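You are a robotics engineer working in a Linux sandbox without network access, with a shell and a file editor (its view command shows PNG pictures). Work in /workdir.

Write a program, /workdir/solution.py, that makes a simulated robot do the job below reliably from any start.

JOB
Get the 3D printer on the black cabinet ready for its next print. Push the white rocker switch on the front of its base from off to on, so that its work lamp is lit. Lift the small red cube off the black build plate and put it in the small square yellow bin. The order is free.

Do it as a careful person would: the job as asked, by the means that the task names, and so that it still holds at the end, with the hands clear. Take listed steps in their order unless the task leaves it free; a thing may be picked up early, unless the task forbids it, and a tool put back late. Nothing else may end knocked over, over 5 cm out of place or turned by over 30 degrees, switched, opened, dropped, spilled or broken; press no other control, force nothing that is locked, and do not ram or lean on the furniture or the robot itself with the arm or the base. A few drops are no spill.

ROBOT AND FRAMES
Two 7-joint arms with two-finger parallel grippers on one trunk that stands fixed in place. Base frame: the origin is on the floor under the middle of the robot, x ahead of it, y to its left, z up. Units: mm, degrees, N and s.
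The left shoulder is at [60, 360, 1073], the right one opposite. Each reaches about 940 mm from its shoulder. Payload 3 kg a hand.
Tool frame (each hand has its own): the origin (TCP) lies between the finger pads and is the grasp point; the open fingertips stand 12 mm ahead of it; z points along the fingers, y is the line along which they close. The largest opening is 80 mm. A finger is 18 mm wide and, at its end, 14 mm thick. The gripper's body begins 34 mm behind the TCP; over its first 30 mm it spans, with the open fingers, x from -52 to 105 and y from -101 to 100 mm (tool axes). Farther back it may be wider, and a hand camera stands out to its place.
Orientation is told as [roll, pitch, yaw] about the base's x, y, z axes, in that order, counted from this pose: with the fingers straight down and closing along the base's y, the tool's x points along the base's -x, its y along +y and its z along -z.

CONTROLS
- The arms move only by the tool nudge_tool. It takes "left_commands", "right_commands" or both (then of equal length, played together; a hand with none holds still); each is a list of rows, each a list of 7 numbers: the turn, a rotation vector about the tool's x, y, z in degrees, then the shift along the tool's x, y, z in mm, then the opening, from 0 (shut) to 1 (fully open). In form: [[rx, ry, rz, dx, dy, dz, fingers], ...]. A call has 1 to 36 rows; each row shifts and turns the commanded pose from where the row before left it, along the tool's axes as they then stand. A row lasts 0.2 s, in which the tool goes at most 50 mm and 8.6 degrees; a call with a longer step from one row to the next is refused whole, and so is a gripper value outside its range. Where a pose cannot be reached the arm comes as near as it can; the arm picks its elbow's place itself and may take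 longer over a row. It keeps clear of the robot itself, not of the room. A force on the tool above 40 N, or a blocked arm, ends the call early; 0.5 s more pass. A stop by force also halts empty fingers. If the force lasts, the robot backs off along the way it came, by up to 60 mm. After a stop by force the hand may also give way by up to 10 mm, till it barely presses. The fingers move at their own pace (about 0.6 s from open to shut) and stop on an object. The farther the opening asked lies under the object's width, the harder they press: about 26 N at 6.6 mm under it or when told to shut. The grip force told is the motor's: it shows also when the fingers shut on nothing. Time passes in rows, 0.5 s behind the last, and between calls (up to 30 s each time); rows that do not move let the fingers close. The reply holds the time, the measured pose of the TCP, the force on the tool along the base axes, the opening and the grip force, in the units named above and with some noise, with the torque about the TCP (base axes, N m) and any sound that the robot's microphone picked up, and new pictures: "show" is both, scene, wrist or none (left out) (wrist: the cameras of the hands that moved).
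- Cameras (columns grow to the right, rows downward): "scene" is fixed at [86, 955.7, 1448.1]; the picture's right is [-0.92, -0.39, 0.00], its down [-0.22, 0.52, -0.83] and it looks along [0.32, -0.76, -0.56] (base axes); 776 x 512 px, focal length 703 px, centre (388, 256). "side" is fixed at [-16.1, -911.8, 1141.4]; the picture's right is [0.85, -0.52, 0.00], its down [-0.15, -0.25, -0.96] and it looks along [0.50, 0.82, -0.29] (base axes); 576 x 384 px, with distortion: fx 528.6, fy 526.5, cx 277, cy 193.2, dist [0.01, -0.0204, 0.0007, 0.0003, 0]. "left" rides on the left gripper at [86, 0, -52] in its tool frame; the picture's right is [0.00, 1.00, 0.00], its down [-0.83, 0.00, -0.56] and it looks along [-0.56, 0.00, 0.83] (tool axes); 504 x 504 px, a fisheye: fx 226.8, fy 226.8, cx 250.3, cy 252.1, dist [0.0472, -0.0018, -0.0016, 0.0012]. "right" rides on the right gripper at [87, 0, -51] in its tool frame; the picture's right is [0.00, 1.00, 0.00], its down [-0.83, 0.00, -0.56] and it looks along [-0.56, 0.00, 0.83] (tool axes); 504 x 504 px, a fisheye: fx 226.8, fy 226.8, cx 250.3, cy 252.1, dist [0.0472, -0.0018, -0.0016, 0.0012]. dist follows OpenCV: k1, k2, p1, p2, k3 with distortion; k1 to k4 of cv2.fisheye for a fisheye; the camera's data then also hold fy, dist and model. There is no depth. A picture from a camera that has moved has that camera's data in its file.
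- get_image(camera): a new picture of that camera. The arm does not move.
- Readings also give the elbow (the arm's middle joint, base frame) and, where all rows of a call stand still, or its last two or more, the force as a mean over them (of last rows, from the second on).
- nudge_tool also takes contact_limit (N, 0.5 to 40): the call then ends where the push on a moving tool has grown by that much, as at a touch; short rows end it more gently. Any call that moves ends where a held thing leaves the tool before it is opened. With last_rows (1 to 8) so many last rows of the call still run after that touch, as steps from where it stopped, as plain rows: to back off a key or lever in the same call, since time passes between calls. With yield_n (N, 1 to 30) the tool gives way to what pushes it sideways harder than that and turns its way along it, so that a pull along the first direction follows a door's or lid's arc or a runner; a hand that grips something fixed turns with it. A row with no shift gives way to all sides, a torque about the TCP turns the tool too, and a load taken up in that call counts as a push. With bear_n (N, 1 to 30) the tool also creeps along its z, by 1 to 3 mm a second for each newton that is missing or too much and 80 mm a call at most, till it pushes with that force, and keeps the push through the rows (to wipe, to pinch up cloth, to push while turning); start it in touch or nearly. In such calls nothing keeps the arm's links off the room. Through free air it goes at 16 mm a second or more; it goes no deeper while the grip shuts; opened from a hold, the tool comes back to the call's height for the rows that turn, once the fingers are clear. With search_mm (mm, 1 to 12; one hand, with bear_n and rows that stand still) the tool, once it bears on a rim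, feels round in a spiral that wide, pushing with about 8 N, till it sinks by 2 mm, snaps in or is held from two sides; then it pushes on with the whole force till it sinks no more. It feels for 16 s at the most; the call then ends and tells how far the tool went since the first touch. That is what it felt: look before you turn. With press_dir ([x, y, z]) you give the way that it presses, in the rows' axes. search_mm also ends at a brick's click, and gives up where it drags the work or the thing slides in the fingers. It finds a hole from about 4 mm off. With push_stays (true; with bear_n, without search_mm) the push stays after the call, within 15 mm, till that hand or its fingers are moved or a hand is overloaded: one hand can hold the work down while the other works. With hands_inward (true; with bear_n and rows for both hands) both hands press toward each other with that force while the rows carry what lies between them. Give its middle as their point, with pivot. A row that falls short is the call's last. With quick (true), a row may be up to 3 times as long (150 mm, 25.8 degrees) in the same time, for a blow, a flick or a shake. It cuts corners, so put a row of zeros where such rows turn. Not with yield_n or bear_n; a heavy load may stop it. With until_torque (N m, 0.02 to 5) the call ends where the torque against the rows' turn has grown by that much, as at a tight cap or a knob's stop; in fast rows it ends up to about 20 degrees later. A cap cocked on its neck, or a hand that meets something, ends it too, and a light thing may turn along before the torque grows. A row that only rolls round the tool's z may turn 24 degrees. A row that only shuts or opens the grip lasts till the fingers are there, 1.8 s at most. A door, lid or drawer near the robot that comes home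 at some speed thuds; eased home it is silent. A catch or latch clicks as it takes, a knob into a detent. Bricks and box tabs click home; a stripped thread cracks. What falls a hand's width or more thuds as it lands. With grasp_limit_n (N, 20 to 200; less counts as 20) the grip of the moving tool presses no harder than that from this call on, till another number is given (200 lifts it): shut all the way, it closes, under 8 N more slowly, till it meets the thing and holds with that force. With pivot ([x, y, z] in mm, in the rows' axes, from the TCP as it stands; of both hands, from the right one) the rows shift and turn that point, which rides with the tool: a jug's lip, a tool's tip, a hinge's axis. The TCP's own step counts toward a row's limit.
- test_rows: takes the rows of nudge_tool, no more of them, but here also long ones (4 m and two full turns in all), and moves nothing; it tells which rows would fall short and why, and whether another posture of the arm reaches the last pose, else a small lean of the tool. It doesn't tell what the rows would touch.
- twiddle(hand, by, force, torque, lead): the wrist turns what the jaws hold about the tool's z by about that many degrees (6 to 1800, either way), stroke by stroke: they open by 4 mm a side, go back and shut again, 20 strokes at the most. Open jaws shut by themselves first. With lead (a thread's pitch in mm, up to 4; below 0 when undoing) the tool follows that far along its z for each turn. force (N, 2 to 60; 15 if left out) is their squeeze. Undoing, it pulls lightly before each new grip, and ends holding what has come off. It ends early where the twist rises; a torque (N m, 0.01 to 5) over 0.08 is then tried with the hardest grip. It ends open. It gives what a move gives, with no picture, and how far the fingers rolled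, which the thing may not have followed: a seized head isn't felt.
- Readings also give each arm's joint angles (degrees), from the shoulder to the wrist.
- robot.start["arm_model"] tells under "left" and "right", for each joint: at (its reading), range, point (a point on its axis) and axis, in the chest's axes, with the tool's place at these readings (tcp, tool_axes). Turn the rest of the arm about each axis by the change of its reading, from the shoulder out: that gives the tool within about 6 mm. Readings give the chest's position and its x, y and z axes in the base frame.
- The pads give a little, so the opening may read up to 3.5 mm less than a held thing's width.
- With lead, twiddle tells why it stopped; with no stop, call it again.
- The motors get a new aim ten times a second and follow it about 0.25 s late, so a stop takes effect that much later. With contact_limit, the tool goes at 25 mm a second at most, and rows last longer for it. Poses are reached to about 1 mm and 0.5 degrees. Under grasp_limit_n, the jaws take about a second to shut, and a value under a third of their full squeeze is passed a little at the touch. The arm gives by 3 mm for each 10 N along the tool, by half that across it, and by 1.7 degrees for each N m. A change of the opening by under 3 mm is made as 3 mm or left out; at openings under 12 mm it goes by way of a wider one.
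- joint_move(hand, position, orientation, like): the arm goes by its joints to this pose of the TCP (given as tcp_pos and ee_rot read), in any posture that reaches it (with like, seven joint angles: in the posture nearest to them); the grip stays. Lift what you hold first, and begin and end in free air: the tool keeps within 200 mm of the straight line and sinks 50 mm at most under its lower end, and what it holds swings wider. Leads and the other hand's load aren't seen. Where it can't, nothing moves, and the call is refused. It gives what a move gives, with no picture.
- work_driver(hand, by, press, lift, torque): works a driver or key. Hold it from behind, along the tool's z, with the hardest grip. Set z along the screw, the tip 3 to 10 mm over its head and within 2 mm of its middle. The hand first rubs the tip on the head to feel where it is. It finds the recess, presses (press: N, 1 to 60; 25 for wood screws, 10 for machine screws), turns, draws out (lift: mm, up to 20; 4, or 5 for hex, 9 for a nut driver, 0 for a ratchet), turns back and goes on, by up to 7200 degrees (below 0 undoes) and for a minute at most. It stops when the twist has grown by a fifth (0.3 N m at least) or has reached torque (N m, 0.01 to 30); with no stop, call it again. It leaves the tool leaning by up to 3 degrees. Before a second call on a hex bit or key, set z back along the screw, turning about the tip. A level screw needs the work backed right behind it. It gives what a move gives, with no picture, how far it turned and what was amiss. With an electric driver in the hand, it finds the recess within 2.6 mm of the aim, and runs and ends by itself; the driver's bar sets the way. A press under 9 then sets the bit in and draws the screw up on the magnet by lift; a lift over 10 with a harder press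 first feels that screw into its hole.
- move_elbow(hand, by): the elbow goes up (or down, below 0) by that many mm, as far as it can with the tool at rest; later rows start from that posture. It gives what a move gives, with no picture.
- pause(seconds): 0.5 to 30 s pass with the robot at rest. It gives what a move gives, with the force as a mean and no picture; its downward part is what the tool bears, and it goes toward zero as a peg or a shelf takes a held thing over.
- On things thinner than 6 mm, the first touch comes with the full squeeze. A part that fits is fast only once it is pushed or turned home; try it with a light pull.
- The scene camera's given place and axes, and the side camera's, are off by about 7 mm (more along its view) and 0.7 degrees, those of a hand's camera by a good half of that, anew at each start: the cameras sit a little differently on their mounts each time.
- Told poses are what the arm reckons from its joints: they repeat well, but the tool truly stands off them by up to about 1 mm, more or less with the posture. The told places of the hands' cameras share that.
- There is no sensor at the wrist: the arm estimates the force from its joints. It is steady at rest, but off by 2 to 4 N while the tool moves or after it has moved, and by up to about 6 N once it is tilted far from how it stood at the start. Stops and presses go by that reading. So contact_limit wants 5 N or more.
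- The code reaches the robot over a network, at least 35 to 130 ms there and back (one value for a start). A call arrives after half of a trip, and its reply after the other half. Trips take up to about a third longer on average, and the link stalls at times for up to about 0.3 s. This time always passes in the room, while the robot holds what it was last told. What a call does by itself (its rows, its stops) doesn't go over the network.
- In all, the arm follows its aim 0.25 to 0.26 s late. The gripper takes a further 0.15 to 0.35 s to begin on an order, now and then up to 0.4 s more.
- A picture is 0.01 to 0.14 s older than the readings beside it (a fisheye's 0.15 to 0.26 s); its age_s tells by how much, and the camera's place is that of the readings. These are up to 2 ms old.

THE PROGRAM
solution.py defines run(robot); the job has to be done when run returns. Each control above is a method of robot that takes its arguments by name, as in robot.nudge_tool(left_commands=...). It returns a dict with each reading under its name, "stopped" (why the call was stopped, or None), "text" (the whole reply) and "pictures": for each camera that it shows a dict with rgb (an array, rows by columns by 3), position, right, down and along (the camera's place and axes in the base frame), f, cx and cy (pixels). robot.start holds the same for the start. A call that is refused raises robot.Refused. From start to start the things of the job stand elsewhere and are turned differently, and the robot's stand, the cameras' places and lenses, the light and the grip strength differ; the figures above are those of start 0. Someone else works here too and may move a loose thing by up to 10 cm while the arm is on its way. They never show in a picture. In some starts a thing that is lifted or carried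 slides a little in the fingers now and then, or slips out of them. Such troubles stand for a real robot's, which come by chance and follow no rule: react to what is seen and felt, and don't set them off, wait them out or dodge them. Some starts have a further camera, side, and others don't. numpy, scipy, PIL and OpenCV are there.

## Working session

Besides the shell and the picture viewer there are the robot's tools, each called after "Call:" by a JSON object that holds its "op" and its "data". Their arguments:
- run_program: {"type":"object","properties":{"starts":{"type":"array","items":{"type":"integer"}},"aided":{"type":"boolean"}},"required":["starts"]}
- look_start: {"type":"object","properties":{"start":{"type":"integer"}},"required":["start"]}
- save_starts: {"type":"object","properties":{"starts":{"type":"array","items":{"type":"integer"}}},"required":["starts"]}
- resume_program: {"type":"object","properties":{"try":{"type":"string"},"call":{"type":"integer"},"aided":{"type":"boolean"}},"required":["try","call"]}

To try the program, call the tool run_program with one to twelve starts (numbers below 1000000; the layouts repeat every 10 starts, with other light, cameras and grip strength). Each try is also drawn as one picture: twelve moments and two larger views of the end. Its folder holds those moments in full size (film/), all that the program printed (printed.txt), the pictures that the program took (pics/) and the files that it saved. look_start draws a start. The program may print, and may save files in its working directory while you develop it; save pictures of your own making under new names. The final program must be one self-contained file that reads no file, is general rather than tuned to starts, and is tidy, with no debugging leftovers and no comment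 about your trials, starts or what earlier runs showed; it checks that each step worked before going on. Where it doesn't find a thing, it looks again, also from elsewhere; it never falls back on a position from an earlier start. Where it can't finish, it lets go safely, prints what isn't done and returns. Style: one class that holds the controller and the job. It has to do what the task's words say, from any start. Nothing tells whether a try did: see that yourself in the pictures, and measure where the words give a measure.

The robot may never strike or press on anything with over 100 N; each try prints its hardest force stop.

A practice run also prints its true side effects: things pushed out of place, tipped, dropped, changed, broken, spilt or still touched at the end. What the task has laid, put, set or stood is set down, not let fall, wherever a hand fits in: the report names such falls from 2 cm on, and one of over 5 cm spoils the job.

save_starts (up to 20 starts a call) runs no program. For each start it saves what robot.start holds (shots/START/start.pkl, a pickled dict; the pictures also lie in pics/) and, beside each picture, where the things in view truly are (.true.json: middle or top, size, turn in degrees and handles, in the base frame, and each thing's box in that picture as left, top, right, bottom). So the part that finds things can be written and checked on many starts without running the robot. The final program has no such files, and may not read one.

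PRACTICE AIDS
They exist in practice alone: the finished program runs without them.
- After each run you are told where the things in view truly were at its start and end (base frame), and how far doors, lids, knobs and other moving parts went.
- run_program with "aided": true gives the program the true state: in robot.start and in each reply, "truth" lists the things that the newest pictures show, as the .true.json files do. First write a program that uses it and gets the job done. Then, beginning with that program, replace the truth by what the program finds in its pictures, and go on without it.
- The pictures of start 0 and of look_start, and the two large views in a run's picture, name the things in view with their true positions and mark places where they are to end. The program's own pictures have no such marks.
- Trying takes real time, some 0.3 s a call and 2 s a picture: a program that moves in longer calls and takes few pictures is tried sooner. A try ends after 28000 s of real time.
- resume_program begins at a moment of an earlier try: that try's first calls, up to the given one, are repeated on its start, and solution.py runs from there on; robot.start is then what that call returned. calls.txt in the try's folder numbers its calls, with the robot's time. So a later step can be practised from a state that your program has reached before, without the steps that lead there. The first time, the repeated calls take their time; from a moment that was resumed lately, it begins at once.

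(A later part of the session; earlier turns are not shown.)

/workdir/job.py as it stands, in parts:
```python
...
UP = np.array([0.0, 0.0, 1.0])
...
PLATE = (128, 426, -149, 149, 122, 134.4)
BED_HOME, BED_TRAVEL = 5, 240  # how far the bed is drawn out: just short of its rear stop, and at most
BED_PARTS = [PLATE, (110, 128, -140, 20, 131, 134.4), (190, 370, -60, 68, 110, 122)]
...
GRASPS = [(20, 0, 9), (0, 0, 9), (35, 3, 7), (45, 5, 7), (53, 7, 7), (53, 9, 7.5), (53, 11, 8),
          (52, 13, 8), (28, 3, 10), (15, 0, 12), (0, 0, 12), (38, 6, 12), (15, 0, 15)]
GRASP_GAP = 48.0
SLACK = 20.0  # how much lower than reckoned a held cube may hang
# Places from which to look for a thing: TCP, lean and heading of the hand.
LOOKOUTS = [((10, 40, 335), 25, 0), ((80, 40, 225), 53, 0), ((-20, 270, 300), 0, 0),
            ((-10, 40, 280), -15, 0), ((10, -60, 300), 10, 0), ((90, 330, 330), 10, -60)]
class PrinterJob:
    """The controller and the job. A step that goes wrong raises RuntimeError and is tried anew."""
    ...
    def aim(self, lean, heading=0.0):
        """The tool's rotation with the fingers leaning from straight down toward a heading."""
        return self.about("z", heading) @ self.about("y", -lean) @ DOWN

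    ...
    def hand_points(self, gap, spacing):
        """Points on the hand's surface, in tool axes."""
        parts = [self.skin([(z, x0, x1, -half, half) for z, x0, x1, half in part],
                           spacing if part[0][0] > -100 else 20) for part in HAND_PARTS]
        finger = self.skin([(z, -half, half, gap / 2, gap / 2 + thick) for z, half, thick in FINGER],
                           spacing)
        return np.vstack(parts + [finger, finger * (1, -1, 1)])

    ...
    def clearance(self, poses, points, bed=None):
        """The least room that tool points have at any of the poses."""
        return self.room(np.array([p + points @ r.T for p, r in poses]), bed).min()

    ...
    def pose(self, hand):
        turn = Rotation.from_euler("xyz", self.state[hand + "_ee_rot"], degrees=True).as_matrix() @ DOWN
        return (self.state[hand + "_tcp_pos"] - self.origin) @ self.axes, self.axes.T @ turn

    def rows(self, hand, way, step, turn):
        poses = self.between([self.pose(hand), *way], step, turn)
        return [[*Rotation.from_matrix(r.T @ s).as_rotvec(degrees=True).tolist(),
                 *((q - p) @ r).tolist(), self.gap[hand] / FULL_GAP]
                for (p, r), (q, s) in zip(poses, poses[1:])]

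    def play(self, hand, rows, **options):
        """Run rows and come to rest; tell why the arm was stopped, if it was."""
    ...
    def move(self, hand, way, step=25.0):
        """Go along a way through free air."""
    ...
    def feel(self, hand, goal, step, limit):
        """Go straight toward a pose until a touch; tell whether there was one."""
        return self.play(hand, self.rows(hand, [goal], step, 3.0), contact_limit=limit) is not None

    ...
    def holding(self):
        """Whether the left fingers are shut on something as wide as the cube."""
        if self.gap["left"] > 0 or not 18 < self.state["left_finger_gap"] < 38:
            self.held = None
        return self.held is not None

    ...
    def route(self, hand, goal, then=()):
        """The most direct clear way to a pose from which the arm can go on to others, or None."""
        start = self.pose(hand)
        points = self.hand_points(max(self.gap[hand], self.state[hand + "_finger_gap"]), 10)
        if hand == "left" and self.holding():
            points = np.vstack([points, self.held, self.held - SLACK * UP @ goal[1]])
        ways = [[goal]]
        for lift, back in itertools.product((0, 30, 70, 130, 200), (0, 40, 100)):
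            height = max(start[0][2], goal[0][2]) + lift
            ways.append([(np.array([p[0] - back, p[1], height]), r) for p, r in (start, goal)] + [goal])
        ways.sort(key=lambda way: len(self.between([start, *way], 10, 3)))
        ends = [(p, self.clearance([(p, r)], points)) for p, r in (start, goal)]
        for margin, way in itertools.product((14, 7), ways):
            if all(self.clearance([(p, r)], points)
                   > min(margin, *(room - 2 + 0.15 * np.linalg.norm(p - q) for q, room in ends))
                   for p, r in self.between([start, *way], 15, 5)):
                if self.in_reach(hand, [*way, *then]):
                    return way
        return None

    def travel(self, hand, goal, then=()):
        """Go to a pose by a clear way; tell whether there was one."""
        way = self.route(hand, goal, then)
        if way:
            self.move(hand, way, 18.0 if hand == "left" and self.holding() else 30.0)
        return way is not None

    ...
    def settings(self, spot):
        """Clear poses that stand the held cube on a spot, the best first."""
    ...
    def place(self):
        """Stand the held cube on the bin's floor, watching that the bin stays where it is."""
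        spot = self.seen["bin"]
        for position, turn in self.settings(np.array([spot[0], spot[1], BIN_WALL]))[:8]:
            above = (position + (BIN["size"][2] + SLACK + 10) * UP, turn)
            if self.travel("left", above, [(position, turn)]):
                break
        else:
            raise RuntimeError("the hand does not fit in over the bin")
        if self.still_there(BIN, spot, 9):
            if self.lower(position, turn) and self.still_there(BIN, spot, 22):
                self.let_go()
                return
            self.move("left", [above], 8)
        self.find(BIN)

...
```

```bash
cd /workdir && python - <<'E'
s=open('job.py').read()
s=s.replace('''        points = self.hand_points(max(self.gap[hand], self.state[hand + "_finger_gap"]), 10)
        if hand == "left" and self.holding():
''','''        points = self.hand_points(max(self.gap[hand], self.state[hand + "_finger_gap"]), 10)
        if self.clearance([goal], points) < 2:
            return None
        if hand == "left" and self.holding():
''')
s=s.replace('''        spot = self.seen["bin"]
        for position, turn in self.settings(''','''        spot = self.seen["bin"]
        position, turn = self.pose("left")
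        if position[1] < PAST_RAILS and position[2] > PLATE[5]:
            self.travel("left", (np.array([position[0], PAST_RAILS, position[2]]), turn))
        for position, turn in self.settings(''')
s=s.replace('''SLACK = 20.0  # how much lower than reckoned a held cube may hang
''','''SLACK = 20.0  # how much lower than reckoned a held cube may hang
PAST_RAILS = 70.0  # up to this y the cube is carried over the plate, not over the gap between the rails
''')
s=s.replace('''(0, 0, 12), (38, 6, 12), (15, 0, 15)]''','''(0, 0, 12), (38, 6, 12)]''')
open('job.py','w').write(s)
E
time OMP_NUM_THREADS=1 timeout 570 python kin.py 0 120 > kin.out; grep -c OK kin.out; grep "FAIL\|!" kin.out
```

```text
120
real	3m49.459s
user	7m34.259s
sys	0m0.097s
```

```bash
cd /workdir && cat > t26.py <<'E'
from job import *
class R: start={}
J=PrinterJob(R()); pts=J.hand_points(0,5)
for lean in (36,38,40,42,45):
    t=J.aim(lean); pl=12*np.cos(np.radians(lean))+9*np.sin(np.radians(lean))
    out=[]
    for x in (140,142,144):
        out.append([round(J.clearance([(np.array([x,41,134.4+pl+h]),t)],pts[pts[:,2]<-10]),1) for h in (0,6,10,14)])
    pull=min(J.clearance([(np.array([142-b,y,134.4+pl]),t)],pts[pts[:,2]<-10],b) for b in range(0,241,10) for y in (0,41,84))
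    print(lean,round(pl,1),out,pull)
E
python t26.py | sed 's/np.float64//g'
```

```text
36 15.0 [[(12.3), (8.8), (6.3), (4.2)], [(10.6), (7.1), (4.9), (3.1)], [(9.0), (5.5), (3.8), (1.1)]] 4.477617641917956
38 15.0 [[(14.9), (11.2), (8.9), (6.2)], [(13.5), (9.8), (7.2), (4.7)], [(11.7), (8.1), (5.5), (3.6)]] 4.800000000000011
40 15.0 [[(12.0), (13.6), (11.0), (8.7)], [(12.0), (12.0), (9.6), (7.0)], [(12.0), (10.6), (8.1), (5.3)]] 4.959412444368127
42 14.9 [[(8.8), (14.8), (13.3), (10.5)], [(8.8), (14.5), (11.7), (9.1)], [(8.8), (12.9), (10.3), (7.8)]] 1.7905669965107194
45 14.8 [[(4.0), (9.7), (13.7), (13.7)], [(4.1), (10.1), (14.1), (12.3)], [(4.1), (10.1), (13.8), (10.8)]] -2.9144227664783955
```

```bash
cd /workdir && cat > exp3.py <<'E'

def run(robot):
    np.set_printoptions(precision=1,suppress=True)
    J=PrinterJob(robot); J.origin=np.array([576,-70,600.]); J.gap={'left':0.,'right':0.}; J.bed=0
    rng=np.random.default_rng(1)
    for lean,dx in ((40,0.),(38,0.78)):
        R=J.aim(lean); out=[]; d=np.array([dx,0,-1.])
        for k in range(110):
            p=np.array([141+rng.uniform(-2,2),50+rng.uniform(-4,10),149.4])
            g=(p-(5+rng.uniform(0,2))*d,R)
            if k==0: print('travel',J.travel('left',(p-16*R[:,2],R)))
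            J.play('left',J.rows('left',[(J.pose('left')[0]+4*UP,R),g],6,3))
            s=J.play('left',J.rows('left',[(p+7*d,R)],2.,3.),contact_limit=6)
            out.append('F' if s and '40 N' in s else '.' if s else 'x')
        print(lean,dx,''.join(out))
        J.move('left',[(p-25*R[:,2],R)],6)
E
cat job.py exp3.py > solution.py
```

```text
(no output)
```

Call:
{"op": "resume_program", "data": {"try": "023_start46", "call": 42}}

```text
start 46: the program ran to its end; ended at 759 s after 446 calls; force stops 14, the hardest at 40 N; side effects: cube was dragged, not carried; picture: runs/029_start46/film.png
truly, at the start (base frame, mm): three-d printer light switch middle [575.0, -200.0, 651.0], turned to -12.0 degrees (shut -12.0, open 12.0); test cube middle [763.0, -70.0, 747.0], turned -90.0 degrees; printed bin middle [605.0, 234.0, 620.0], turned 31.0 degrees; filament feed tube middle [744.0, -352.0, 1018.0]; print head middle [716.0, -220.0, 831.0], slid to -0.0 (shut -14.0, open 280.0); print head cable middle [727.0, -25.0, 905.0]; printer gantry middle [787.0, 8.0, 814.0], slid to -0.0 (shut -16.0, open 240.0); filament dryer dry button middle [721.0, -447.0, 812.0], slid to -0.0 (shut 0.0, open 3.0); three-d printer power switch middle [650.0, 136.0, 646.0], turned to 12.0 degrees (shut -12.0, open 12.0); three-d printer print button middle [596.0, -286.0, 665.0], slid to -0.0 (shut 0.0, open 3.0); filament spool middle [885.0, -462.0, 879.0], turned -172.0 degrees; three-d printer file button middle [596.0, -324.0, 665.0], slid to -0.0 (shut 0.0, open 3.0); black camera lead middle [734.0, 219.0, 642.0]; three-d printer heat button middle [578.0, -286.0, 649.0], slid to -0.0 (shut 0.0, open 3.0); three-d printer purge button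 middle [578.0, -324.0, 649.0], slid to -0.0 (shut 0.0, open 3.0); orange camera lead middle [733.0, 217.0, 634.0]
truly, at the end (base frame, mm): three-d printer light switch middle [577.0, -200.0, 651.0], turned to 12.0 degrees (shut -12.0, open 12.0); test cube middle [841.0, -96.0, 747.0], turned -88.0 degrees; printed bin middle [605.0, 234.0, 620.0], turned 31.0 degrees; printer gantry middle [787.0, 8.0, 814.0], slid to -0.0 (shut -16.0, open 240.0); print head cable middle [727.0, -25.0, 905.0]; build plate middle [844.0, -70.0, 733.0], turned -90.0 degrees; print bed middle [856.0, -69.0, 725.0], slid to 0.2 (shut 0.0, open 270.0); three-d printer power switch middle [650.0, 136.0, 646.0], turned to 12.0 degrees (shut -12.0, open 12.0); print head middle [716.0, -220.0, 831.0], slid to -0.0 (shut -14.0, open 280.0); three-d printer belt knob middle [491.0, -66.0, 672.0], turned to 135.0 degrees (shut 0.0, open 270.0); black cabinet top drawer middle [664.0, -63.0, 520.0], slid to 0.0 (shut 0.0, open 360.0); tape scrap middle [511.0, -89.0, 600.0], turned -65.0 degrees; black camera lead middle [734.0, 219.0, 642.0]; orange camera lead middle [733.0, 217.0, 634.0]; tied coil of cable middle [729.0, 222.0, 607.0], turned -86.0 degrees; three-d printer print button middle [596.0, -286.0, 665.0], slid to -0.0 (shut 0.0, open 3.0)
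truly, parts that move: three-d printer light switch turns from -12 (shut) to 12 (open) degrees: -12 at the start, -12 to 12 on the way, 12 at the end; print head slides from -14 (shut) to 280 (open) mm: -0 at the start, -0 to -0 on the way, -0 at the end; printer gantry slides from -16 (shut) to 240 (open) mm: -0 at the start, -0 to -0 on the way, -0 at the end; filament dryer dry button slides from 0 (shut) to 3 (open) mm: -0 at the start, -0 to -0 on the way, -0 at the end; three-d printer power switch turns from -12 (shut) to 12 (open) degrees: 12 at the start, 12 to 12 on the way, 12 at the end; three-d printer print button slides from 0 (shut) to 3 (open) mm: -0 at the start, -0 to -0 on the way, -0 at the end; three-d printer file button slides from 0 (shut) to 3 (open) mm: -0 at the start, -0 to -0 on the way, -0 at the end; three-d printer heat button slides from 0 (shut) to 3 (open) mm: -0 at the start, -0 to -0 on the way, -0 at the end
travel True
40 0.0 ..............................................................................................................
travel True
38 0.78 ...F..........F...F...............F......F.......F.FF...FF.F...............................F.F.F..............
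```

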